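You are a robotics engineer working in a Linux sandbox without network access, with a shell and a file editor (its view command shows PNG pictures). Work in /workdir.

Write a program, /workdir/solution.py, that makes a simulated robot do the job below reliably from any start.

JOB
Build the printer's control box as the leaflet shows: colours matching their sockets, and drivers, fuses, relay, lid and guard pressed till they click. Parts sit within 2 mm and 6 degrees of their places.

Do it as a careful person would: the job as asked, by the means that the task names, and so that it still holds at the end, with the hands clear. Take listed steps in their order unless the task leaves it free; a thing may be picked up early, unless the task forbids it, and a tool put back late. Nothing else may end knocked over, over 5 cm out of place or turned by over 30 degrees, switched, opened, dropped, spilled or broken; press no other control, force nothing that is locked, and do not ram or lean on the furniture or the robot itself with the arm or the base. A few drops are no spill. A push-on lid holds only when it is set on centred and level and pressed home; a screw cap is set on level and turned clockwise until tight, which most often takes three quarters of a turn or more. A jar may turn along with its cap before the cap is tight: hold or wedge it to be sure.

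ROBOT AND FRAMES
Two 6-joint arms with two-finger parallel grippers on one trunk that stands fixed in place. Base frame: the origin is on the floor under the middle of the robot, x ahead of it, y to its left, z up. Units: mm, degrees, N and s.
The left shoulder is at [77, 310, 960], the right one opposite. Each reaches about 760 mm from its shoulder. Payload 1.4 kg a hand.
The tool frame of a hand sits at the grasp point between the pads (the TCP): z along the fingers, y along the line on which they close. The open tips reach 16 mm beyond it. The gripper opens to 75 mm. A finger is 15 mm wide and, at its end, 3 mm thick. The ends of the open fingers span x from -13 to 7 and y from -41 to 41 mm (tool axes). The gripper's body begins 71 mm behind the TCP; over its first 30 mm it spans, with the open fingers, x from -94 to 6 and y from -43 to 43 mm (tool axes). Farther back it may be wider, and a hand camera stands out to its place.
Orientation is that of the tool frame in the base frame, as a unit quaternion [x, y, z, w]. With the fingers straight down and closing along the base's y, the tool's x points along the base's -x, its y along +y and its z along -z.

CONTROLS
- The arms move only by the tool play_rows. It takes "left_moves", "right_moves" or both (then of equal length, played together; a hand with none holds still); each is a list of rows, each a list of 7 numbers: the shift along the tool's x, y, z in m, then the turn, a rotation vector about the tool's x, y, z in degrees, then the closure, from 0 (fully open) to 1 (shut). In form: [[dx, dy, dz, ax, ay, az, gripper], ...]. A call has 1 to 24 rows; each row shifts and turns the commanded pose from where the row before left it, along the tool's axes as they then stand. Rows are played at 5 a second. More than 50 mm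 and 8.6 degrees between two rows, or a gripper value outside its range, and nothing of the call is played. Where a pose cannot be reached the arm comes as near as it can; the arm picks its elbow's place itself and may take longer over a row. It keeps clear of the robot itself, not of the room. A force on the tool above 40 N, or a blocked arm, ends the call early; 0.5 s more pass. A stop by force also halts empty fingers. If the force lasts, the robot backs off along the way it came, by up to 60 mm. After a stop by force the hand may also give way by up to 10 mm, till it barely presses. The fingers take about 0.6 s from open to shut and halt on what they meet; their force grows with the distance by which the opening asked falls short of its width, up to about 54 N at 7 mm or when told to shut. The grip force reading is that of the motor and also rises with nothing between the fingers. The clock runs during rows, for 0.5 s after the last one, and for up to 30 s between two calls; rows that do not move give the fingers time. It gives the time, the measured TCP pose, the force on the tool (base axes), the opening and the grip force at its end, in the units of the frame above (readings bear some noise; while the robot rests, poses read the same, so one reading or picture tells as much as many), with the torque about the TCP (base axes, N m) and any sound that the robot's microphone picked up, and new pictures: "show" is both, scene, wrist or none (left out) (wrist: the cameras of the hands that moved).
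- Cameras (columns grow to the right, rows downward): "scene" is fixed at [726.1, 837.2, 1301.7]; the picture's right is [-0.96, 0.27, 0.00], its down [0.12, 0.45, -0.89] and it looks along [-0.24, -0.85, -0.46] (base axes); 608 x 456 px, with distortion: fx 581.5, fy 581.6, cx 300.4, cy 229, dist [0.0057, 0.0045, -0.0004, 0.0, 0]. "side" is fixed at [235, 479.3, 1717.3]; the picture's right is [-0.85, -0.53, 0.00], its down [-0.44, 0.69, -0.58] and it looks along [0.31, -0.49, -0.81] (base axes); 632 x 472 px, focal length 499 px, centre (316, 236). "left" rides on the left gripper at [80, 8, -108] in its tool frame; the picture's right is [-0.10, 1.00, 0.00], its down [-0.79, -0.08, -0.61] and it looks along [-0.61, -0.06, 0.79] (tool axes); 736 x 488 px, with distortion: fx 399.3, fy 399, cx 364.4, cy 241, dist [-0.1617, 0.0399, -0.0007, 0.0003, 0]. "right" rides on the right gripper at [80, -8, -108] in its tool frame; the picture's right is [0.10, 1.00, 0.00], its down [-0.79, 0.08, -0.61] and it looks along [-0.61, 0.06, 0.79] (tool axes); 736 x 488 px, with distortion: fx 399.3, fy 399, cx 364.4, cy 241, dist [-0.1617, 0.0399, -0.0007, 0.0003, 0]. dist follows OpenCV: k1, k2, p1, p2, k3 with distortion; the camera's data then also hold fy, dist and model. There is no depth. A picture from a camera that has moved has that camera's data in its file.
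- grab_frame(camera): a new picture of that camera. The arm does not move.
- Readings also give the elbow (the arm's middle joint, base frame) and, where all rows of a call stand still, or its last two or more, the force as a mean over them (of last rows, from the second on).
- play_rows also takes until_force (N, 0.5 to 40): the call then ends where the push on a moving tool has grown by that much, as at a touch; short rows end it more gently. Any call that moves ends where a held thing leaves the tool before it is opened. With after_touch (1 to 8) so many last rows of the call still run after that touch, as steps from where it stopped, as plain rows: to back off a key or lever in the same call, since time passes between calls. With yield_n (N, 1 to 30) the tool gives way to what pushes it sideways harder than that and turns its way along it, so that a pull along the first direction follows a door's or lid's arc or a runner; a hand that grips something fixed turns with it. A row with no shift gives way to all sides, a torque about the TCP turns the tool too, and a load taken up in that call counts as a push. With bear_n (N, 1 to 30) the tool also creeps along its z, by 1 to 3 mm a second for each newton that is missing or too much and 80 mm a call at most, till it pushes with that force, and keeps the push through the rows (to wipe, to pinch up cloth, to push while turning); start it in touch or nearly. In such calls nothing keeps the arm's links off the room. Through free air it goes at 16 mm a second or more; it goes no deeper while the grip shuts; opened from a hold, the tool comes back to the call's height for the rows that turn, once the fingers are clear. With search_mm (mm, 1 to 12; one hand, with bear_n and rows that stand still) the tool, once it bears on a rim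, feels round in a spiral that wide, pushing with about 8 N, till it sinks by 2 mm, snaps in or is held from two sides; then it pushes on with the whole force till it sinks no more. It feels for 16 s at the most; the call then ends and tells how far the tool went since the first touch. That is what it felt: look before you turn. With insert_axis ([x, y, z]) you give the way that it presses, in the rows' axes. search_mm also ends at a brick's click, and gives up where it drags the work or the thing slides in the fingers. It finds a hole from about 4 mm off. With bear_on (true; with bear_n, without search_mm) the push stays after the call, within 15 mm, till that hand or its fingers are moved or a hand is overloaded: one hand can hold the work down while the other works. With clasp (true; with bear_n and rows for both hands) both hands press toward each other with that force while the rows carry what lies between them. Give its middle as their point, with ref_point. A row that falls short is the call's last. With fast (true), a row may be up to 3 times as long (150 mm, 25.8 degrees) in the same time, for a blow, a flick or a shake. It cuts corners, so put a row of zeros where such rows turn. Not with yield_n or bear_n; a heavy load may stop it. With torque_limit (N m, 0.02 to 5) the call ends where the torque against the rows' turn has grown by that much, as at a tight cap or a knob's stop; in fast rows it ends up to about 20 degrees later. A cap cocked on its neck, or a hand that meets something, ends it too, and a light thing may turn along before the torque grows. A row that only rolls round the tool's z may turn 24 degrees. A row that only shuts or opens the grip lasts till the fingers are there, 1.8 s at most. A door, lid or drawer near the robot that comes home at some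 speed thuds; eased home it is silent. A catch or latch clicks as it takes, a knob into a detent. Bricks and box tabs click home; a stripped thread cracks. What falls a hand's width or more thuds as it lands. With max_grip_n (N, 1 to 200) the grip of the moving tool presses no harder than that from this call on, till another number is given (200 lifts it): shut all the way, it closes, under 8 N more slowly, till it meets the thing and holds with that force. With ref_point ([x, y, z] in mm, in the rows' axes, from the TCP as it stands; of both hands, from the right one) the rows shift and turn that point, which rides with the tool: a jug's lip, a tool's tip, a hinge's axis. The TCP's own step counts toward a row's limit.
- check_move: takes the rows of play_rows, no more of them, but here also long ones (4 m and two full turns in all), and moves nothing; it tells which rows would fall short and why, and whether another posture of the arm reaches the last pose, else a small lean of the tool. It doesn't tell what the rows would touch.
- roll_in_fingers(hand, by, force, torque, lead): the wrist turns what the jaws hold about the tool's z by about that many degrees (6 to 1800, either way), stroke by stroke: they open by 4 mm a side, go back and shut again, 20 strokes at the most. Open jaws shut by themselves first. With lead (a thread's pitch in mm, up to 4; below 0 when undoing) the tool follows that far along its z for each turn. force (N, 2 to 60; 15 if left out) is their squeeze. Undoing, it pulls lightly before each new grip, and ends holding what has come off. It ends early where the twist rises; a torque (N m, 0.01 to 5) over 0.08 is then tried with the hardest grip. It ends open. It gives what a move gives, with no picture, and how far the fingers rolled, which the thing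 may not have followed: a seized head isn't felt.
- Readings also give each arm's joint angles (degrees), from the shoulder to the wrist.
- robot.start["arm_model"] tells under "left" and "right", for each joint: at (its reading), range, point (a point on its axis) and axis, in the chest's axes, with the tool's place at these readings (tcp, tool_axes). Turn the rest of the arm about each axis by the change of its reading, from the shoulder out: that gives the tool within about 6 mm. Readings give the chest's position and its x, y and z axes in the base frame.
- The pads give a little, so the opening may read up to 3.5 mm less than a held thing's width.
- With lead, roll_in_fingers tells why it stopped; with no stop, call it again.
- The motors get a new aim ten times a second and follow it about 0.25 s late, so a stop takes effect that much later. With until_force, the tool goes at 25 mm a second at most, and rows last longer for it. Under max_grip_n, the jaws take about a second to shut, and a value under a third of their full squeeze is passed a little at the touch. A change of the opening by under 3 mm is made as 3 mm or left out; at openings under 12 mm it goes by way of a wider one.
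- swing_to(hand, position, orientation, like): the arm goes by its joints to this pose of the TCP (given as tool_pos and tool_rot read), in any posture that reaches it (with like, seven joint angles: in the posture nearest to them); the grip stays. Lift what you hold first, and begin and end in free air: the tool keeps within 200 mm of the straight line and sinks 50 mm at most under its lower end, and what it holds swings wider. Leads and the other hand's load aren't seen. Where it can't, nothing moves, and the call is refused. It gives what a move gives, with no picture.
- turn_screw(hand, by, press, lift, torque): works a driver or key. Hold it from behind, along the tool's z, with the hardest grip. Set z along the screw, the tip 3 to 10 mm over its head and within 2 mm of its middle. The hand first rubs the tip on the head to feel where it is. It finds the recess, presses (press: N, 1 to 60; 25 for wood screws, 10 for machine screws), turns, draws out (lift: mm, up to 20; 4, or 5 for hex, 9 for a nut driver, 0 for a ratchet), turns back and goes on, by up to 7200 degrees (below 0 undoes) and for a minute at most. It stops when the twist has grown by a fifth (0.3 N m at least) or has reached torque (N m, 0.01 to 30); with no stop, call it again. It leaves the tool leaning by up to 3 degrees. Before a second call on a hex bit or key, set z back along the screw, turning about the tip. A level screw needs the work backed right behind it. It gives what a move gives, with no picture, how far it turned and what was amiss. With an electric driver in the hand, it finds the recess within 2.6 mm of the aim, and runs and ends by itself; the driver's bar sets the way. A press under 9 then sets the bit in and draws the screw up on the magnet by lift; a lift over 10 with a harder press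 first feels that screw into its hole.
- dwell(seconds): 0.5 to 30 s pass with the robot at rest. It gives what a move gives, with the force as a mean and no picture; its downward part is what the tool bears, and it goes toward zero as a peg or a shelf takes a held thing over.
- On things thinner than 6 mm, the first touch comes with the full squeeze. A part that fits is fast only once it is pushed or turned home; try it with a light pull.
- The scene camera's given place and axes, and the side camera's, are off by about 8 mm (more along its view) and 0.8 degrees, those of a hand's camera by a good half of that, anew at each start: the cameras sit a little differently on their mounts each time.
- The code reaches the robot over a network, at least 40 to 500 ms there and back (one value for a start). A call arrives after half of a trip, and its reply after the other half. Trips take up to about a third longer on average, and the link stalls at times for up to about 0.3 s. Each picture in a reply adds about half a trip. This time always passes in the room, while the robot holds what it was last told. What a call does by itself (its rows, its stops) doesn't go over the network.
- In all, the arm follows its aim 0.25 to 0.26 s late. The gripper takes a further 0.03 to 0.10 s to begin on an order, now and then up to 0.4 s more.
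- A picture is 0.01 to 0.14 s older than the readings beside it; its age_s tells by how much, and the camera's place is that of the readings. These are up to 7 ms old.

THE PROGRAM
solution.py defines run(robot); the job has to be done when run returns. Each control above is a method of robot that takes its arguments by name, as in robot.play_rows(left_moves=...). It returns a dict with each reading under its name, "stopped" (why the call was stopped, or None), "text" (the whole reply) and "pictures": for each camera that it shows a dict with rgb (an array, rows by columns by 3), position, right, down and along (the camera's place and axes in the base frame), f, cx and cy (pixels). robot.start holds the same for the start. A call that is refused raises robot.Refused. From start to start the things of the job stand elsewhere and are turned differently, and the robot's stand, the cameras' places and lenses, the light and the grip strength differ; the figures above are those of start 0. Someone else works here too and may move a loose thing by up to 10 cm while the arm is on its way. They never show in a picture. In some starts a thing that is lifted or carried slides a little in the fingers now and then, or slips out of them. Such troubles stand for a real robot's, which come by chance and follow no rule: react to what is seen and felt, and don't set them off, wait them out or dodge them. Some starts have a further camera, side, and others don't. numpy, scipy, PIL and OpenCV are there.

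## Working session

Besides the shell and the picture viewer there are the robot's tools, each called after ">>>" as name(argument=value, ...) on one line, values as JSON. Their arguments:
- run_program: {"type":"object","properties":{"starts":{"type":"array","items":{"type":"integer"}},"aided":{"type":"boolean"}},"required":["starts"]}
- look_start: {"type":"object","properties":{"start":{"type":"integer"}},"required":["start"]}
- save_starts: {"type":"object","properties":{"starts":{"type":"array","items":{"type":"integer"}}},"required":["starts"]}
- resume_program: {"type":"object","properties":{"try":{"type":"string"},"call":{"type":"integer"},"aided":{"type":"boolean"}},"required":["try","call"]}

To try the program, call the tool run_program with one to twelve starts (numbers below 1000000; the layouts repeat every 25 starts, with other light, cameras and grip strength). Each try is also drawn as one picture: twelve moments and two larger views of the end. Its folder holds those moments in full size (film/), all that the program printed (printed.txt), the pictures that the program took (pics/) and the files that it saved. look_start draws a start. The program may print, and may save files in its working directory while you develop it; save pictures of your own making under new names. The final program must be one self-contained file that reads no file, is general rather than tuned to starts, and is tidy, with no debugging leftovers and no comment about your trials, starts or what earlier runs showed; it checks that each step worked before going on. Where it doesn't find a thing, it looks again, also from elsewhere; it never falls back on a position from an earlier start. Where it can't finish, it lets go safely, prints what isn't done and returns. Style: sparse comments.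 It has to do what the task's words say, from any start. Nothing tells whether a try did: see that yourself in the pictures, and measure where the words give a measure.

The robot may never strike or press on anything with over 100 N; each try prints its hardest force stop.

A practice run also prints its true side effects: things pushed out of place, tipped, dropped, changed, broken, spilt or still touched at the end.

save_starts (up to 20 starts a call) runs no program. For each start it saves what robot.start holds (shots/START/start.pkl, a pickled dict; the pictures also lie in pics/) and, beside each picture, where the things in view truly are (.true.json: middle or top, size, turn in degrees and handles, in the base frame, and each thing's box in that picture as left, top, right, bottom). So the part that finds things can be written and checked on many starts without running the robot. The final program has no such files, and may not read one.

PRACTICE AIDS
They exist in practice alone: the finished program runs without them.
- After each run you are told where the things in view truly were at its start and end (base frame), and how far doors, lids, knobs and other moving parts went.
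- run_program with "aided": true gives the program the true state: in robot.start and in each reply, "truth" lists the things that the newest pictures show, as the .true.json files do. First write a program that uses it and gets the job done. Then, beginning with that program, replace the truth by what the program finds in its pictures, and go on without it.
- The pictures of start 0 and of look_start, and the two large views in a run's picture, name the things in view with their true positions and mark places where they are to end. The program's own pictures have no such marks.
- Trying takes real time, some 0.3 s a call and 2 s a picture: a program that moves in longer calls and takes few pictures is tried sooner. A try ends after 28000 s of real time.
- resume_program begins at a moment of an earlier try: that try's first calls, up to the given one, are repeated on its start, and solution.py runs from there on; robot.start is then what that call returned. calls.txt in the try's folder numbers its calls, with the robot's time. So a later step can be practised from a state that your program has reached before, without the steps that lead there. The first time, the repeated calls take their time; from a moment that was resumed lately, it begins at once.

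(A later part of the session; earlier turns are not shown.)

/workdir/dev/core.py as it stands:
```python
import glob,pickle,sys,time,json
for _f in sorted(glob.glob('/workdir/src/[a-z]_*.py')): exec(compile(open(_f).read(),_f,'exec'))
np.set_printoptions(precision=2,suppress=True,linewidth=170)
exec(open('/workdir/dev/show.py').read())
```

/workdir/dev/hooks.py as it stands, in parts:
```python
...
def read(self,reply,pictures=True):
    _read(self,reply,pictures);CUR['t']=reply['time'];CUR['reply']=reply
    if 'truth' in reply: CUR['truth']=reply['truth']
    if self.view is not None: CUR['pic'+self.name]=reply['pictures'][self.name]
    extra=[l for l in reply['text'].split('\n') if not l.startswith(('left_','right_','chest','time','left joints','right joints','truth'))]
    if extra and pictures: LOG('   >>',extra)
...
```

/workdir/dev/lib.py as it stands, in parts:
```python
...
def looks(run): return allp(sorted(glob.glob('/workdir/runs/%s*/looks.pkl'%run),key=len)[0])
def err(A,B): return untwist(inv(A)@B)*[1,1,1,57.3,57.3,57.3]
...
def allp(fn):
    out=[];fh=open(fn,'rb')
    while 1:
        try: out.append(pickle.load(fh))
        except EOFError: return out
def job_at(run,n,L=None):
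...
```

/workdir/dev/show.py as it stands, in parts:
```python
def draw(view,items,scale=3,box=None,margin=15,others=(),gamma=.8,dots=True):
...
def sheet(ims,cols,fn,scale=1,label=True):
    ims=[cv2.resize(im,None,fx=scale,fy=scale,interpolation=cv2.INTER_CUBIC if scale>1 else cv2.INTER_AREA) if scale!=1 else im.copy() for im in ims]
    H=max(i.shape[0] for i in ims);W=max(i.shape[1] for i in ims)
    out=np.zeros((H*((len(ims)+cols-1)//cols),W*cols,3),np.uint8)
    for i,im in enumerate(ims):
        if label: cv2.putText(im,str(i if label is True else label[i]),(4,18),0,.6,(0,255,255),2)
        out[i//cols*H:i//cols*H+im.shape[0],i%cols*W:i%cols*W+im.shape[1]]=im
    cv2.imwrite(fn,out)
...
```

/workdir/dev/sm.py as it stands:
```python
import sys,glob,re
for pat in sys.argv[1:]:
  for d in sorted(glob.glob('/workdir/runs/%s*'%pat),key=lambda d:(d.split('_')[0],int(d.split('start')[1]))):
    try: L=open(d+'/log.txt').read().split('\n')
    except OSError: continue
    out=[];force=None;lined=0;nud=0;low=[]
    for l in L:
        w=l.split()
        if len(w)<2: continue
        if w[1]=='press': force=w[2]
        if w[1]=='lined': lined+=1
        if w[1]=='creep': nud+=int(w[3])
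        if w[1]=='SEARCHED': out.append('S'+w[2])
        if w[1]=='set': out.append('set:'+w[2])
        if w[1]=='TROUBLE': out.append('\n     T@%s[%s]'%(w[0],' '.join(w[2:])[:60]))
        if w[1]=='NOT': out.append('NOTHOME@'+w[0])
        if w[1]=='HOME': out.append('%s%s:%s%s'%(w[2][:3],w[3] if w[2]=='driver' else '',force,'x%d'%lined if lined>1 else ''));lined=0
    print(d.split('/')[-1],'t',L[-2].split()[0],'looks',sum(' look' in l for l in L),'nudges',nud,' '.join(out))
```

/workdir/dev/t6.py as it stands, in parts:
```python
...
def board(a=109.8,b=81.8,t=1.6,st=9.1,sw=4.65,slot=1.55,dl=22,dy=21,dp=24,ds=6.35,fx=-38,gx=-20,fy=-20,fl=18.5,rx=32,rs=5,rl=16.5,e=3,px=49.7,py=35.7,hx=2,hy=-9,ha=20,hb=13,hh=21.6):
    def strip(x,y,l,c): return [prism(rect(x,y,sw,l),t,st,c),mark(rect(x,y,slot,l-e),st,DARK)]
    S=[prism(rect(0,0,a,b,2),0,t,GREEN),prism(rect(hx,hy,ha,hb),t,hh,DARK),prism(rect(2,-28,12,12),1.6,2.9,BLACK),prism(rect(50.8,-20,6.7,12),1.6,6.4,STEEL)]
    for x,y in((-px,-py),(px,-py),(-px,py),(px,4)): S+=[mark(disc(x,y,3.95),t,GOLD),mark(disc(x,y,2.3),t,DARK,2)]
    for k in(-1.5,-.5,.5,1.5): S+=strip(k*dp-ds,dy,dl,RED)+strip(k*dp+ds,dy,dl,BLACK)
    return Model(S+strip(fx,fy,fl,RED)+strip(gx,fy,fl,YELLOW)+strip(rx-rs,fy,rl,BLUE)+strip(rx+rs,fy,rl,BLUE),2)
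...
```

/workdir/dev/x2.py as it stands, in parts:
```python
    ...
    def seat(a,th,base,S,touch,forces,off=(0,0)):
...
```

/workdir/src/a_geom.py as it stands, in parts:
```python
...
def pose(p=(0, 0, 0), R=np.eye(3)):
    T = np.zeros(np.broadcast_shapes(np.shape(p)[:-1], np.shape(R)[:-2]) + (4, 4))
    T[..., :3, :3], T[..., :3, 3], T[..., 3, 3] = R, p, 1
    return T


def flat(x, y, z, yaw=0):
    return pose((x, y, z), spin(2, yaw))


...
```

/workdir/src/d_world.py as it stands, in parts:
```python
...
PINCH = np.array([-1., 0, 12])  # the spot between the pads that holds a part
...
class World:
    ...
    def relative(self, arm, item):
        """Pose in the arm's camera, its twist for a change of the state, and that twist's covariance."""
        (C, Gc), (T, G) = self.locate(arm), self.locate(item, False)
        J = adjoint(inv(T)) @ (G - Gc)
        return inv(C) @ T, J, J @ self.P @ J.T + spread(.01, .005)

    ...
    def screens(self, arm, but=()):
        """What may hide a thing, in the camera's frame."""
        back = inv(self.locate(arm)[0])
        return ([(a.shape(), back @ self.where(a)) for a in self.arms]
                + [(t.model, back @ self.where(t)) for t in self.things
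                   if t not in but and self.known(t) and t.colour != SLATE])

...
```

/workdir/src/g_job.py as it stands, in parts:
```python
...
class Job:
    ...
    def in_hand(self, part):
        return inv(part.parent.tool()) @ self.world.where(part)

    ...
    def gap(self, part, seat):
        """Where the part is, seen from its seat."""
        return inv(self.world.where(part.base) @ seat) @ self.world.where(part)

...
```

>>> run_program(starts=[0,1,2,3,4,6])

```text
start 0: the program ran to its end; ended at 833 s after 246 calls; force stops 1, the hardest at 40 N; side effects: none; picture: runs/024_start0/film.png
truly, at the start (base frame, mm): controller case middle [602.0, -50.0, 761.0], turned -179.0 degrees; main board middle [539.0, 133.0, 765.0], turned -90.0 degrees; case fan middle [564.0, -421.0, 759.0], turned -38.0 degrees; stepper driver middle [505.0, 274.0, 765.0], turned -90.0 degrees; stepper driver middle [505.0, 232.0, 765.0], turned -90.0 degrees; stepper driver middle [570.0, 273.0, 765.0], turned -90.0 degrees; stepper driver middle [570.0, 231.0, 765.0], turned -90.0 degrees; blade fuse middle [505.0, 321.0, 764.0], turned -90.0 degrees; blade fuse middle [570.0, 321.0, 764.0], turned -90.0 degrees; relay middle [524.0, -511.0, 758.0], turned -102.0 degrees; case lid middle [529.0, -210.0, 781.0], turned -91.0 degrees; fan guard middle [560.0, -313.0, 758.0], turned -135.0 degrees; lid tray middle [524.0, -288.0, 754.0], turned -91.0 degrees; board tray middle [535.0, 211.0, 755.0], turned -90.0 degrees
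truly, at the end (base frame, mm): controller case middle [650.0, -78.0, 761.0], turned 179.0 degrees; main board middle [607.0, 79.0, 765.0], turned -78.0 degrees; case fan middle [564.0, -422.0, 759.0], turned -38.0 degrees; stepper driver middle [541.0, 205.0, 765.0], turned -76.0 degrees; stepper driver middle [551.0, 165.0, 765.0], turned -76.0 degrees; stepper driver middle [604.0, 220.0, 765.0], turned -76.0 degrees; stepper driver middle [614.0, 180.0, 765.0], turned -76.0 degrees; blade fuse middle [530.0, 252.0, 764.0], turned -76.0 degrees; blade fuse middle [593.0, 267.0, 764.0], turned -76.0 degrees; relay middle [524.0, -511.0, 758.0], turned -102.0 degrees; case lid middle [530.0, -212.0, 781.0], turned -91.0 degrees; fan guard middle [560.0, -314.0, 758.0], turned -135.0 degrees; lid tray middle [523.0, -290.0, 754.0], turned -91.0 degrees; red lead middle [533.0, -570.0, 752.0]; green lead middle [533.0, -638.0, 752.0]; battery cell middle [660.0, 440.0, 759.0], turned 0.0 degrees
truly, parts that move: brass insert slides from 0 (shut) to 3 (open) mm: 0 at the start, 0 to 0 on the way, 0 at the end; fume extractor power switch turns from -7 (shut) to 7 (open) degrees: -7 at the start, -7 to -7 on the way, -7 at the end
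Again with the board: the case is not where it was.
Again with the board: the case is not where it was.
Again with the board: the case is not where it was.
Again with the board: the case is not where it was.
Again with the board: the case is not where it was.
Again with the board: the left arm was stopped: stopped in row 4 (left hand): the force on the tool passed its limit at 40 N (the readings are from after the stop); the commanded pose is now the measured one.
Again with the board: the case is not where it was.
Again with the board: the case is not where it was.
Stopped: too many mishaps with the board.
Not done: board, driver 1, driver 2, driver 3, driver 4, red fuse, yellow fuse, relay, lid, fan, guard
t 832.7

start 1: the program ran to its end; ended at 991 s after 317 calls; force stops 0; side effects: none; picture: runs/024_start1/film.png
truly, at the start (base frame, mm): controller case middle [472.0, 55.0, 761.0], turned 102.0 degrees; main board middle [465.0, 253.0, 765.0], turned -93.0 degrees; case fan middle [420.0, -242.0, 759.0], turned -91.0 degrees; stepper driver middle [436.0, 394.0, 765.0], turned -93.0 degrees; stepper driver middle [435.0, 352.0, 765.0], turned -93.0 degrees; stepper driver middle [501.0, 391.0, 765.0], turned -93.0 degrees; stepper driver middle [500.0, 349.0, 765.0], turned -93.0 degrees; blade fuse middle [439.0, 442.0, 764.0], turned -93.0 degrees; blade fuse middle [504.0, 439.0, 764.0], turned -93.0 degrees; relay middle [458.0, -344.0, 762.0], turned 104.0 degrees; case lid middle [453.0, -110.0, 781.0], turned 126.0 degrees; fan guard middle [467.0, -410.0, 754.0], turned -113.0 degrees; lid tray middle [461.0, -205.0, 754.0], turned -91.0 degrees; board tray middle [464.0, 331.0, 755.0], turned -93.0 degrees; battery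 cell middle [610.0, 540.0, 759.0], turned 0.0 degrees; battery cell middle [620.0, 575.0, 759.0], turned 0.0 degrees
truly, at the end (base frame, mm): controller case middle [423.0, 78.0, 761.0], turned -113.0 degrees; main board middle [423.0, 78.0, 772.0], turned -113.0 degrees; case fan middle [420.0, -242.0, 759.0], turned -91.0 degrees; stepper driver middle [456.0, 103.0, 776.0], turned -113.0 degrees; stepper driver middle [447.0, 81.0, 776.0], turned -113.0 degrees; stepper driver middle [437.0, 59.0, 776.0], turned -112.0 degrees; stepper driver middle [428.0, 37.0, 776.0], turned -113.0 degrees; blade fuse middle [419.0, 121.0, 774.0], turned -113.0 degrees; blade fuse middle [420.0, 314.0, 757.0], turned -174.0 degrees; relay middle [458.0, -344.0, 762.0], turned 104.0 degrees; case lid middle [453.0, -110.0, 781.0], turned 126.0 degrees; fan guard middle [467.0, -410.0, 754.0], turned -113.0 degrees; board tray middle [463.0, 331.0, 755.0], turned -92.0 degrees; red lead middle [483.0, -470.0, 752.0]; green lead middle [483.0, -538.0, 752.0]; lid tray middle [461.0, -205.0, 754.0], turned -91.0 degrees
truly, parts that move: brass insert slides from 0 (shut) to 3 (open) mm: 0 at the start, 0 to 0 on the way, 0 at the end
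Again with the yellow fuse: the board is not where it was.
Again with the yellow fuse: the yellow fuse is not where it was.
Stopped: there is no way to move the yellow fuse.
Not done: yellow fuse, relay, lid, fan, guard
t 990.7

start 2: the program ran to its end; ended at 702 s after 279 calls; force stops 0; side effects: none; picture: runs/024_start2/film.png
truly, at the start (base frame, mm): controller case middle [567.0, 1.0, 761.0], turned -83.0 degrees; main board middle [518.0, 208.0, 765.0], turned -88.0 degrees; case fan middle [478.0, -303.0, 759.0], turned -90.0 degrees; stepper driver middle [478.0, 347.0, 765.0], turned -88.0 degrees; stepper driver middle [480.0, 305.0, 765.0], turned -88.0 degrees; stepper driver middle [543.0, 349.0, 765.0], turned -88.0 degrees; stepper driver middle [545.0, 307.0, 765.0], turned -88.0 degrees; blade fuse middle [476.0, 394.0, 764.0], turned -88.0 degrees; blade fuse middle [541.0, 397.0, 764.0], turned -88.0 degrees; relay middle [542.0, -440.0, 758.0], turned 168.0 degrees; case lid middle [556.0, -204.0, 781.0], turned -95.0 degrees; fan guard middle [489.0, -368.0, 758.0], turned 8.0 degrees; board tray middle [510.0, 286.0, 755.0], turned -88.0 degrees; lid tray middle [518.0, -265.0, 754.0], turned -90.0 degrees
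truly, at the end (base frame, mm): controller case middle [455.0, 39.0, 761.0], turned -88.0 degrees; main board middle [454.0, 40.0, 772.0], turned -88.0 degrees; case fan middle [478.0, -303.0, 759.0], turned -90.0 degrees; stepper driver middle [474.0, 76.0, 776.0], turned -89.0 degrees; stepper driver middle [475.0, 52.0, 776.0], turned -88.0 degrees; stepper driver middle [477.0, 4.0, 776.0], turned -88.0 degrees; stepper driver middle [476.0, 28.0, 776.0], turned -88.0 degrees; blade fuse middle [433.0, 77.0, 774.0], turned -88.0 degrees; blade fuse middle [434.0, 59.0, 774.0], turned -88.0 degrees; relay middle [542.0, -440.0, 758.0], turned 168.0 degrees; case lid middle [556.0, -204.0, 781.0], turned -95.0 degrees; fan guard middle [489.0, -368.0, 758.0], turned 8.0 degrees; lid tray middle [518.0, -265.0, 754.0], turned -90.0 degrees; board tray middle [509.0, 286.0, 755.0], turned -88.0 degrees; red lead middle [533.0, -520.0, 752.0]; green lead middle [533.0, -588.0, 752.0]
truly, parts that move: brass insert slides from 0 (shut) to 3 (open) mm: 0 at the start, 0 to 0 on the way, 0 at the end; test fan turns from 0 (shut) to 360 (open) degrees: 0 at the start, 0 to 0 on the way, 0 at the end
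Stopped: there is no way to move the relay.
Not done: relay, lid, fan, guard
t 702.4

start 3: the program ran to its end; ended at 1071 s after 450 calls; force stops 0; side effects: none; picture: runs/024_start3/film.png
truly, at the start (base frame, mm): controller case middle [398.0, 9.0, 761.0], turned 15.0 degrees; main board middle [431.0, 188.0, 765.0], turned -92.0 degrees; case fan middle [376.0, -298.0, 759.0], turned -92.0 degrees; stepper driver middle [402.0, 329.0, 765.0], turned -92.0 degrees; stepper driver middle [400.0, 287.0, 765.0], turned -92.0 degrees; stepper driver middle [467.0, 327.0, 765.0], turned -92.0 degrees; stepper driver middle [465.0, 285.0, 765.0], turned -92.0 degrees; blade fuse middle [404.0, 377.0, 764.0], turned -92.0 degrees; blade fuse middle [469.0, 374.0, 764.0], turned -92.0 degrees; relay middle [481.0, -391.0, 762.0], turned 153.0 degrees; case lid middle [426.0, -184.0, 781.0], turned -92.0 degrees; fan guard middle [478.0, -287.0, 758.0], turned 19.0 degrees; board tray middle [429.0, 266.0, 755.0], turned -92.0 degrees; brass insert middle [580.0, 340.0, 772.0], slid to 0.0 (shut 0.0, open 3.0); lid tray middle [418.0, -262.0, 754.0], turned -92.0 degrees; sensor block middle [580.0, 340.0, 761.0], turned -82.0 degrees
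truly, at the end (base frame, mm): controller case middle [375.0, 18.0, 761.0], turned -96.0 degrees; main board middle [375.0, 18.0, 772.0], turned -96.0 degrees; case fan middle [375.0, 18.0, 811.0], turned -6.0 degrees; stepper driver middle [399.0, 52.0, 776.0], turned -96.0 degrees; stepper driver middle [394.0, 4.0, 776.0], turned -96.0 degrees; stepper driver middle [397.0, 28.0, 776.0], turned -96.0 degrees; stepper driver middle [392.0, -20.0, 776.0], turned -96.0 degrees; blade fuse middle [359.0, 58.0, 774.0], turned -96.0 degrees; blade fuse middle [357.0, 40.0, 774.0], turned -96.0 degrees; relay middle [351.0, -11.0, 776.0], turned -97.0 degrees; case lid middle [375.0, 18.0, 795.0], turned -96.0 degrees; fan guard middle [375.0, 18.0, 821.0], turned 84.0 degrees; lid tray middle [418.0, -262.0, 754.0], turned -92.0 degrees; red lead middle [433.0, -520.0, 752.0]; board tray middle [430.0, 266.0, 755.0], turned -92.0 degrees; green lead middle [433.0, -588.0, 752.0]
truly, parts that move: brass insert slides from 0 (shut) to 3 (open) mm: 0 at the start, 0 to 0 on the way, 0 at the end; insert press knob slides from 0 (shut) to 75 (open) mm: -0 at the start, -0 to -0 on the way, -0 at the end
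Again with the fan: the fan is not where it was.
The control box is built.
t 1071.3

start 4: the program ran to its end; ended at 643 s after 141 calls; force stops 0; side effects: none; picture: runs/024_start4/film.png
truly, at the start (base frame, mm): controller case middle [611.0, -3.0, 761.0], turned 172.0 degrees; main board middle [533.0, 196.0, 765.0], turned -86.0 degrees; case fan middle [465.0, -396.0, 759.0], turned -164.0 degrees; stepper driver middle [489.0, 333.0, 765.0], turned -86.0 degrees; stepper driver middle [492.0, 291.0, 765.0], turned -86.0 degrees; stepper driver middle [554.0, 338.0, 765.0], turned -86.0 degrees; stepper driver middle [557.0, 296.0, 765.0], turned -86.0 degrees; blade fuse middle [486.0, 381.0, 764.0], turned -86.0 degrees; blade fuse middle [551.0, 385.0, 764.0], turned -86.0 degrees; relay middle [631.0, -351.0, 758.0], turned -66.0 degrees; case lid middle [510.0, -206.0, 781.0], turned -89.0 degrees; fan guard middle [548.0, -321.0, 758.0], turned -89.0 degrees; red lead middle [533.0, -520.0, 752.0]; lid tray middle [507.0, -284.0, 754.0], turned -89.0 degrees; green lead middle [533.0, -588.0, 752.0]; blue lead middle [533.0, -656.0, 752.0]
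truly, at the end (base frame, mm): controller case middle [660.0, 2.0, 761.0], turned 168.0 degrees; main board middle [533.0, 196.0, 765.0], turned -86.0 degrees; case fan middle [465.0, -396.0, 759.0], turned -164.0 degrees; stepper driver middle [489.0, 333.0, 765.0], turned -86.0 degrees; stepper driver middle [492.0, 291.0, 765.0], turned -86.0 degrees; stepper driver middle [554.0, 338.0, 765.0], turned -86.0 degrees; stepper driver middle [557.0, 296.0, 765.0], turned -86.0 degrees; blade fuse middle [486.0, 381.0, 764.0], turned -86.0 degrees; blade fuse middle [551.0, 385.0, 764.0], turned -86.0 degrees; relay middle [631.0, -351.0, 758.0], turned -66.0 degrees; case lid middle [510.0, -206.0, 781.0], turned -89.0 degrees; fan guard middle [548.0, -321.0, 758.0], turned -89.0 degrees; lid tray middle [507.0, -284.0, 754.0], turned -89.0 degrees; board tray middle [523.0, 273.0, 755.0], turned -86.0 degrees; red lead middle [533.0, -520.0, 752.0]; green lead middle [533.0, -588.0, 752.0]
truly, parts that move: brass insert slides from 0 (shut) to 3 (open) mm: 0 at the start, 0 to 0 on the way, 0 at the end; fume extractor power switch turns from -7 (shut) to 7 (open) degrees: -7 at the start, -7 to -7 on the way, -7 at the end
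Again with the board: the case is not where it was.
Again with the board: the case is not where it was.
Again with the board: the case is not where it was.
Again with the board: the case is not where it was.
Again with the board: the case is not where it was.
Again with the board: the case is not where it was.
Again with the board: the case is not where it was.
Again with the board: the case is not where it was.
Stopped: too many mishaps with the board.
Not done: board, driver 1, driver 2, driver 3, driver 4, red fuse, yellow fuse, relay, lid, fan, guard
t 642.9

start 6: the program ran to its end; ended at 1052 s after 460 calls; force stops 0; side effects: none; picture: runs/024_start6/film.png
truly, at the start (base frame, mm): controller case middle [411.0, -39.0, 761.0], turned -89.0 degrees; main board middle [387.0, 133.0, 765.0], turned -88.0 degrees; case fan middle [334.0, -430.0, 759.0], turned 150.0 degrees; stepper driver middle [347.0, 271.0, 765.0], turned -88.0 degrees; stepper driver middle [348.0, 229.0, 765.0], turned -88.0 degrees; stepper driver middle [412.0, 274.0, 765.0], turned -88.0 degrees; stepper driver middle [413.0, 232.0, 765.0], turned -88.0 degrees; blade fuse middle [345.0, 319.0, 764.0], turned -88.0 degrees; blade fuse middle [410.0, 321.0, 764.0], turned -88.0 degrees; relay middle [483.0, -507.0, 758.0], turned 98.0 degrees; case lid middle [384.0, -217.0, 781.0], turned 33.0 degrees; fan guard middle [361.0, -335.0, 758.0], turned -51.0 degrees; board tray middle [379.0, 210.0, 755.0], turned -88.0 degrees; lid tray middle [370.0, -301.0, 754.0], turned -86.0 degrees; brass insert middle [530.0, 290.0, 772.0], slid to 0.0 (shut 0.0, open 3.0); sensor block middle [530.0, 290.0, 761.0], turned -82.0 degrees
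truly, at the end (base frame, mm): controller case middle [324.0, -39.0, 761.0], turned -95.0 degrees; main board middle [324.0, -39.0, 772.0], turned -95.0 degrees; case fan middle [325.0, -39.0, 811.0], turned 85.0 degrees; stepper driver middle [342.0, -77.0, 776.0], turned -95.0 degrees; stepper driver middle [344.0, -53.0, 776.0], turned -95.0 degrees; stepper driver middle [346.0, -29.0, 776.0], turned -95.0 degrees; stepper driver middle [348.0, -5.0, 776.0], turned -96.0 degrees; blade fuse middle [308.0, 0.0, 774.0], turned -95.0 degrees; blade fuse middle [306.0, -18.0, 774.0], turned -95.0 degrees; relay middle [302.0, -69.0, 776.0], turned -95.0 degrees; case lid middle [324.0, -39.0, 795.0], turned 85.0 degrees; fan guard middle [324.0, -39.0, 821.0], turned -5.0 degrees; lid tray middle [371.0, -301.0, 754.0], turned -86.0 degrees; red lead middle [383.0, -570.0, 752.0]; board tray middle [379.0, 210.0, 755.0], turned -88.0 degrees; red plug middle [474.0, -553.0, 755.0], turned 1.0 degrees
truly, parts that move: brass insert slides from 0 (shut) to 3 (open) mm: 0 at the start, 0 to 0 on the way, 0 at the end; test fan turns from 0 (shut) to 360 (open) degrees: 0 at the start, 0 to 0 on the way, 0 at the end
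The control box is built.
t 1052.0
```

```bash
cd /workdir; python dev/sm.py 024
```

```text
024_start0 t 832.7 looks 82 nudges 100 S166s 
     T@218.7[the case is not where it was] S38s 
     T@316.1[the case is not where it was] S38s 
     T@413.7[the case is not where it was] S37s 
     T@510.5[the case is not where it was] S37s 
     T@606.9[the case is not where it was] S37s 
     T@679.7[the left arm was stopped: stopped in row 4 (left hand): the ] 
     T@724.0[the case is not where it was] S37s 
     T@820.6[the case is not where it was]
024_start1 t 983.7 looks 111 nudges 106 S274s set:case boa:2.5 dri1:24 dri2:21 dri3:15 dri4:21 red:15 
     T@872.8[the board is not where it was] S17s 
     T@950.9[the yellow fuse is not where it was] S14s
024_start2 t 694.8 looks 94 nudges 100 S183s set:case boa:2.5 dri1:21 dri2:15 dri3:18x2 dri4:15 red:15 yel:15
024_start3 t 1064.2 looks 155 nudges 160 S224s set:case boa:5 dri1:15 dri2:18 dri3:18 dri4:15 red:15 yel:15 set:relay set:relay rel:21 lid:21 
     T@952.1[the fan is not where it was] S9s fan:3 gua:7
024_start4 t 631.6 looks 79 nudges 28 S146s 
     T@198.7[the case is not where it was] S29s 
     T@280.6[the case is not where it was] S32s 
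     T@330.1[the case is not where it was] S127s 
     T@483.8[the case is not where it was] S8s 
     T@508.8[the case is not where it was] S8s 
     T@536.7[the case is not where it was] S8s 
     T@561.9[the case is not where it was] S53s 
     T@631.6[the case is not where it was]
024_start6 t 1045.0 looks 152 nudges 162 S174s set:case boa:2.5 dri1:21 dri2:18 dri3:15 dri4:15x2 red:15 yel:15 set:relay set:relay set:relay rel:21 lid:15 fan:4 gua:15
```

```bash
cd /workdir; for s in 0 4; do grep -m2 -A9 "PLAN case" runs/024_start$s/log.txt | cut -c1-200 | head -22; done; tail -32 runs/024_start1/log.txt | cut -c1-170; tail -3 runs/024_start2/log.txt; grep "ident relay" runs/024_start2/log.txt
```

```text
 168.4 PLAN case left w 3.0 tilt 6 6 [37. 73. 35. 61. 95. 34.] [ 46.  58.  63.  50.  87. -49.] to [468. -22. 750.] yaw -90 up 1.00 cpu 0.3
 182.0   look021 l board NO 0.49,s9 n695; case 0.64,s4 n203
 185.4   look022 l board NO 0.47,s14 n654; case 0.71,s5 n114
 188.4   look023 l board NO 0.42,s28 n518; case 0.64,s3 n76
 213.6   creep False 14
 218.7   look024 l case NO 0.07,s0/0.15,s26/0.32,s49 n245
 218.7 TROUBLE the case is not where it was
 237.3   look025 r 
 240.9   look026 r 
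 240.9   ident case [618. -58. 764.] lead 4 0.69 c0.97 n353 s5 yaw -174 up [ 0. -0.  1.] cpu 2.3
--
 261.5 PLAN case left w 3.0 tilt 6 6 [ 32.  74.  35.  62.  87. -56.] [33. 59. 62. 49. 95. 30.] to [468. -20. 750.] yaw -90 up 1.00 cpu 0.2
 278.4   look030 l case 0.63,s6 n223
 281.9   look031 l case 0.55,s3/0.55,s0 n206
 285.4   look032 l case 0.54,s11/0.56,s2 n201
 311.2   creep False 14
 316.1   look033 l case NO 0.11,s5/0.10,s0/0.10,s0 n263
 316.1 TROUBLE the case is not where it was
 334.5   look034 r 
 337.9   look035 r 
 337.9   ident case [626. -71. 764.] lead 6 0.70 c0.97 n355 s2 yaw -175 up [ 0. -0.  1.] cpu 2.3
 149.0 PLAN case right w 3.0 tilt 6 6 [31. 76. 30. 67. 96. 41.] [ 47.  59.  61.  53.  88. -42.] to [454.  27. 750.] yaw -90 up 1.00 cpu 1.0
 157.0   look018 r case 0.71,s3 n233
 160.9   look019 r board NO 0.49,s1 n221; case 0.79,s1 n110
 164.3   look020 r board NO 0.41,s1 n103; case 0.70,s0 n78
 193.4   creep False 14
 198.7   look021 r case NO 0.10,s0/0.23,s32/0.35,s64 n290
 198.7 TROUBLE the case is not where it was
 207.7   look022 r 
 211.4   look023 r 
 211.4   ident case [613.  -2. 764.] lead 6 0.73 c0.92 n244 s6 yaw 167 up [ 0. -0.  1.] cpu 2.2
--
 232.3 PLAN case right w 3.0 tilt 6 6 [30. 76. 30. 67. 96. 45.] [ 46.  59.  62.  53.  88. -42.] to [453.  28. 750.] yaw -90 up 1.00 cpu 1.1
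 239.7   look027 r case 0.69,s1 n260
 243.2   look028 r case 0.76,s1 n75
 246.2   look029 r case 0.72,s16 n65
 275.3   creep False 14
 280.6   look030 r case NO 0.11,s0/0.11,s0/0.10,s0 n286
 280.6 TROUBLE the case is not where it was
 289.5   look031 r 
 293.3   look032 r 
 293.3   ident case [643.  -3. 764.] lead 8 0.75 c0.97 n369 s2 yaw 167 up [0. 0. 1.] cpu 3.5
 853.0       + board 0.45,s1/0.45,s0 n358
 853.0  lined yellow fuse (0, 0) [-0.2  -1.66 10.94 -0.48  1.13  0.42]
 856.5   sink [-0.22 -0.31  8.31] [-0.5   0.43  4.44]
 858.4   press 3 8.47 [-0.22 -0.3 ] [ 1.47 -0.84  7.5 ]
 860.3   press 7 7.96 [ 0.   -0.08] [ 1.1  -0.35 10.6 ]
 862.2   press 11 7.94 [-0.15 -0.06] [ 1.92 -1.04 16.13]
 864.1   press 15 7.83 [-0.08  0.34] [ 1.51 -1.11 19.85]
 866.0   press 18 7.39 [0.09 1.03] [ 0.9  -0.67 22.04]
 872.8   look102 l yellow fuse 0.54,s0/0.51,s0 n28
 872.8       + board NO 0.27,s8/0.26,s7/0.46,s6 n361
 872.8 TROUBLE the board is not where it was
 890.8   look103 r 
 894.7   look104 r 
 894.7   ident case [399.  65. 765.] lead 565 0.56 c0.72 n1418 s14 yaw -113 up [-0. -0.  1.] cpu 4.5
 894.7 SEARCHED 17s cpu 5
 894.7 PLAN yellow fuse left w 6.3 tilt -0 5 [-24.   1. 107.  70.  92.  -7.] [30. 43. 90. 40. 93.  4.] to [404. 103. 763.] yaw 67 up 1.00 cpu 0.0
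 913.1   look105 l yellow fuse 0.54,s0/0.58,s0/0.57,s0 n30
 913.1       + board 0.43,s4/0.43,s2/0.43,s0 n411
 918.6   look106 l yellow fuse 0.46,s0/0.52,s1/0.59,s11 n30
 918.6       + board 0.41,s0/0.41,s0/0.42,s0 n334
 949.9   creep False 14
 950.9   look107 l yellow fuse NO 0.32,s4/0.40,s5/0.44,s1 n31
 950.9 TROUBLE the yellow fuse is not where it was
 950.9 PLAN yellow fuse left w 6.3 tilt 27 33 [ 32.  26. 115.  10.  97.   6.] [-12.  28. 120.  27.  59. -89.] to [399. 323. 754.] yaw 15 up 1.00 cpu 0.0
 960.0    >> ["stopped in row 11 (left hand): the force on the tool changed by as much as was asked; the commanded pose now lies on the row's line, as far along as the to
 975.4   look108 l 
 979.5   look109 l 
 983.7   look110 l 
 983.7   ident yellow fuse [401. 312. 764.] lead 24 0.77 c0.85 n60 s1 yaw 6 up [ 1.  -0.   0.1] cpu 2.0
 983.7 SEARCHED 14s cpu 3
 983.7 PLAN yellow fuse None 2 cpu 0.0
 983.7 PLAN yellow fuse None 8400 cpu 0.0
 694.8 HOME yellow fuse [-0.06 -0.05  0.05 -0.03 -0.02  0.01]
 694.8 PLAN relay None 2 cpu 0.0
 694.8 PLAN relay None 8400 cpu 0.0
 173.7   ident relay [ 532. -451.  765.] lead 38 0.77 c0.84 n135 s0 yaw 166 up [1. 0. 0.] cpu 2.9
```

```bash
cd /workdir; rm -f v/a.png; python - <<'E'
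exec(open('/workdir/dev/lib.py').read())
ims=[cv2.imread(f'runs/024_start{s}/look{n:03d}.jpg') for s,n in((0,23),(0,24),(4,20),(4,21),(1,102),(1,107))]
sheet(ims,3,'v/a.png',.5)
N=allp('runs/024_start4/nudges.pkl')
for n in N[:14]: print(n[1].round(1),n[2],n[3],n[5])
E
grep -B22 -m1 "lined yellow" runs/024_start1/log.txt | cut -c1-150
```

```text
[31.5 75.9 29.9 67.3 95.5 41. ] [ 0.31  0.39 -1.27 -2.5   1.06  0.53] [ 0.21  0.2  -0.52 -3.72  1.06  0.39] [0.7 0.4 1.2]
[31.7 76.1 29.4 63.5 96.6 41.4] [ 0.34  0.44 -1.14 -2.5   1.06  0.35] [ 0.52  0.46 -1.27 -2.47  1.1   0.82] [-2.1 -1.2 -0.1]
[32.2 76.5 28.1 61.1 97.7 42.3] [ 0.29  0.48 -1.   -2.5   1.01  0.09] [ 0.33 -0.   -2.14 -1.69  0.97 -0.03] [-4.2 -1.7  1.4]
[32.6 76.5 26.  59.4 98.7 42.2] [ 0.24  0.59 -0.69 -2.5   0.92 -0.08] [ 0.31  1.26 -0.05 -1.9   0.25 -0.25] [3.  3.3 1.3]
[32.9 77.8 25.9 57.5 98.9 42. ] [ 0.22  0.51 -0.86 -2.5   1.01 -0.1 ] [ 0.45  0.6  -1.18 -1.44  0.92 -0.07] [3.4 3.  0.5]
[33.3 78.4 24.7 56.1 99.8 41.9] [ 0.16  0.53 -0.78 -2.5   0.93 -0.25] [ 0.28  0.61 -2.4  -0.7   0.89 -0.31] [1.1 1.4 4.3]
[ 33.6  79.   22.4  55.4 100.7  41.6] [ 0.04  0.39 -0.19 -2.5   0.58 -0.14] [ 0.26 -1.06  2.35 -1.55  0.61 -0.37] [-1.9 -0.9  2.5]
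[ 33.8  77.9  24.7  53.8 101.3  41.2] [ 0.    0.41 -0.23 -2.5   0.48 -0.14] [ 0.12 -0.55 -0.55 -2.56  0.41  0.07] [-4.5 -3.2  1.2]
[ 34.   77.4  24.2  51.3 101.7  41.3] [ 0.    0.59  0.   -2.5   0.52 -0.33] [ 0.11 -0.46  1.18 -1.43  0.25 -0.14] [-2.5 -0.7  2.3]
[ 34.1  76.9  25.3  49.8 102.   41.2] [ 0.    0.61  0.   -2.5   0.57 -0.36] [ 0.1   1.82 -3.97 -0.28  0.83 -0.21] [ 1.   0.2 -1.1]
[ 34.2  78.8  21.4  49.5 102.8  41. ] [ 0.    0.71  0.19 -2.5   0.53 -0.54] [ 0.09  1.85 -0.39 -2.85  0.79 -0.5 ] [2.4 1.2 0.2]
[ 34.3  80.6  21.   46.7 103.6  40.4] [ 0.    0.57  0.   -2.5   0.55 -0.91] [ 0.16 -0.35  0.48 -2.93  0.73 -0.84] [-2.8 -1.9  0.8]
[ 34.4  80.3  21.4  43.8 104.3  39.6] [-0.19  0.91  0.23 -2.5   0.   -1.42] [-0.06  2.1  -3.83  0.11 -0.14 -1.54] [-1.7 -2.4  3.2]
[ 34.4  82.4  17.6  43.9 104.2  38.1] [-0.3   1.06  0.59 -2.18  0.   -1.32] [ 0.07 -2.63  7.13 -6.63 -1.15 -1.  ] [2.5 1.8 2.8]
 771.9   look092 l board 0.44,s0/0.44,s0/0.44,s0 n392; red fuse 0.49,s2/0.50,s0 n51
 771.9 HOME red fuse [ 0.16 -0.08  0.05  0.06  0.15 -0.05]
 771.9 PLAN yellow fuse left w 6.3 tilt 5 6 [-15.  55.  69.  48.  91. -20.] [30. 42. 91. 39. 92.  4.] to [404. 103. 764.] yaw 67 up 1.00 cpu 0.0
 779.3   look093 l yellow fuse 0.80,s1 n51
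 782.8   look094 l yellow fuse 0.85,s1 n51
 786.1   look095 l yellow fuse 0.69,s0 n49
 795.6   creep True 5
 800.8   look096 l yellow fuse 0.70,s0 n26
 800.8  took yellow fuse 5.2 [ 0.09 -0.23  0.4   0.09  0.05 -0.08]
 807.9   look097 l yellow fuse 0.51,s0/0.55,s0/0.50,s15 n26
 807.9       + board 0.44,s2/0.43,s1/0.44,s0 n381
 812.5   look098 l yellow fuse 0.53,s0/0.57,s1/0.60,s0 n25
 812.5       + board 0.46,s1/0.46,s0 n356
 826.1   creep True 7
 827.2   look099 l yellow fuse 0.56,s0/0.59,s0/0.58,s0 n27
 827.2       + board 0.45,s0/0.45,s0/0.45,s0 n364
 834.1   creep True 3
 835.3   look100 l yellow fuse 0.58,s0/0.59,s0 n27
 835.3       + board 0.45,s1/0.45,s1 n361
 851.9   creep True 9
 853.0   look101 l yellow fuse 0.57,s0/0.60,s0/0.55,s7 n28
 853.0       + board 0.45,s1/0.45,s0 n358
 853.0  lined yellow fuse (0, 0) [-0.2  -1.66 10.94 -0.48  1.13  0.42]
```

View /workdir/v/a.png

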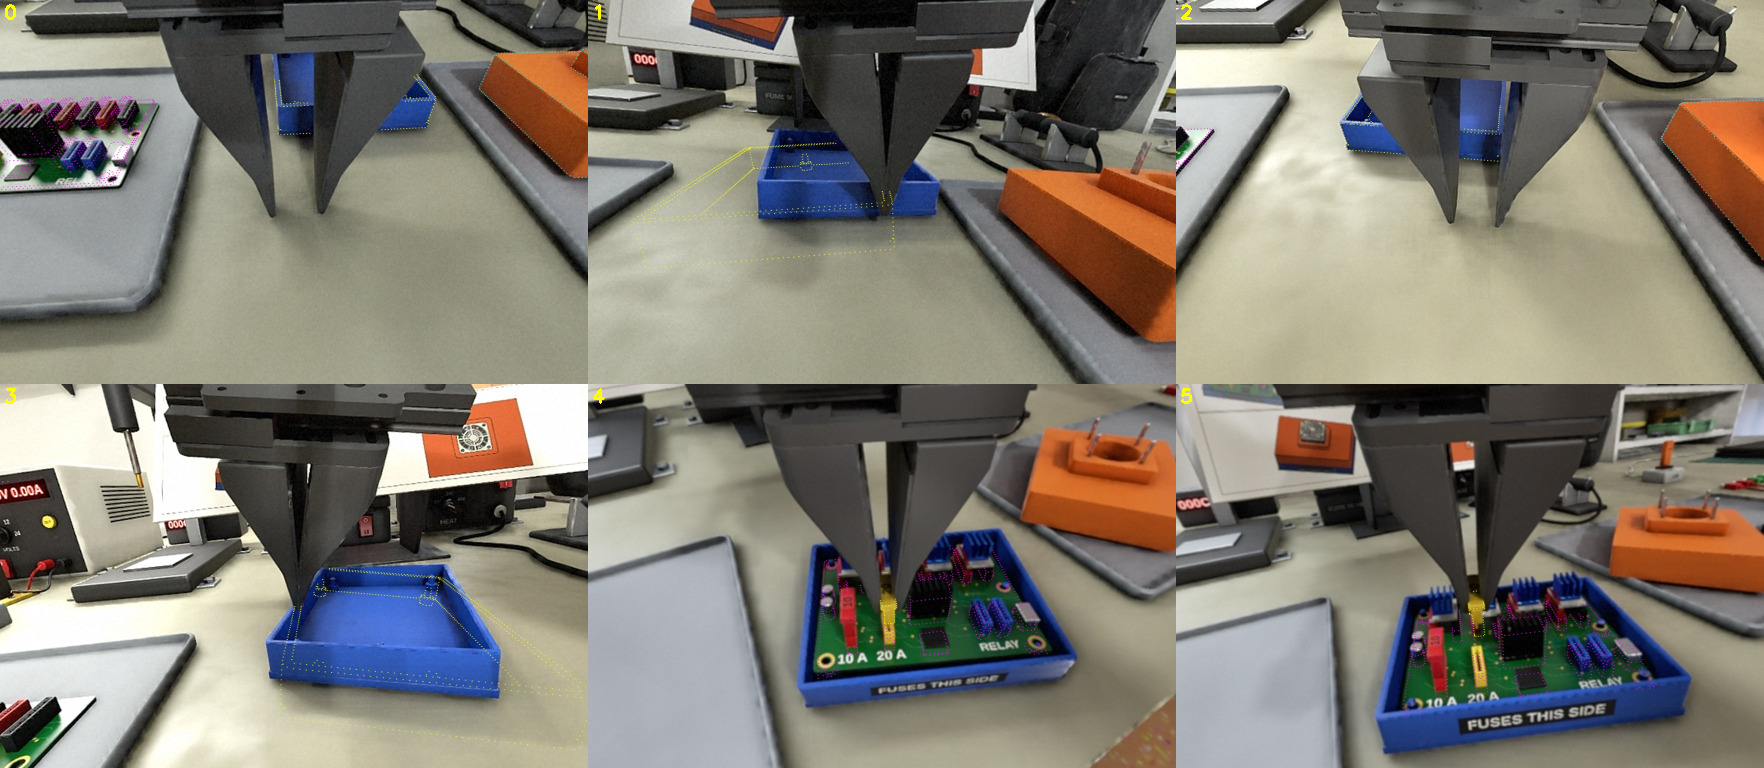

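```bash
cd /workdir; rm -f v/a.png; python - <<'E'
exec(open('/workdir/dev/lib.py').read())
L=looks('024_start1');ims=[]
for n in (98,101,102,106):
    j,a,v=job_at('024_start1',n,L);w=j.world
    ims.append(draw(v,[(t.model,w.relative(a,t)[0]) for t in (j.fuses[1],j.board)],4,[370,70,560,270],others=w.screens(a,[j.fuses[1],j.board]),dots=n!=102))
    print(err(np.eye(4),j.gap(j.fuses[1],j.fuses[1].seat@flat(0,0,0,180))),err(j.board.seat,j.board.T),err(pose(-PINCH),j.in_hand(j.fuses[1])))
sheet(ims,2,'v/a.png')
print(a.kin.zero,j.right.kin.zero)
E
```

```text
[ 1.63  3.91 15.32  0.18 -0.25 -0.12] [ 0.11 -0.8   0.96  0.2  -0.35  0.09] [   0.1     0.24   37.66 -124.07 -124.56    6.66]
[-0.51 -1.51 10.92 -0.47  1.15  0.38] [ 0.11 -0.8   0.96  0.2  -0.36  0.08] [   0.5    -0.15   36.42 -124.17 -123.7     4.97]
[-0.41 -0.55 14.98 -0.12  0.33  0.1 ] [ 0.11 -0.81  0.96  0.2  -0.36  0.08] [   0.76   -0.16   36.17 -124.11 -123.51    4.87]
[ 0.5  16.49  9.06 28.31  0.84  0.33] [ 0.11 -0.83  0.99  0.22 -0.37  0.11] [  12.2    -0.54   37.47 -107.59 -107.91   29.68]
[-0.01 90.   13.78 76.22 90.01 -0.01] [ 0.01 89.99 13.78 76.24 90.    0.01]
```

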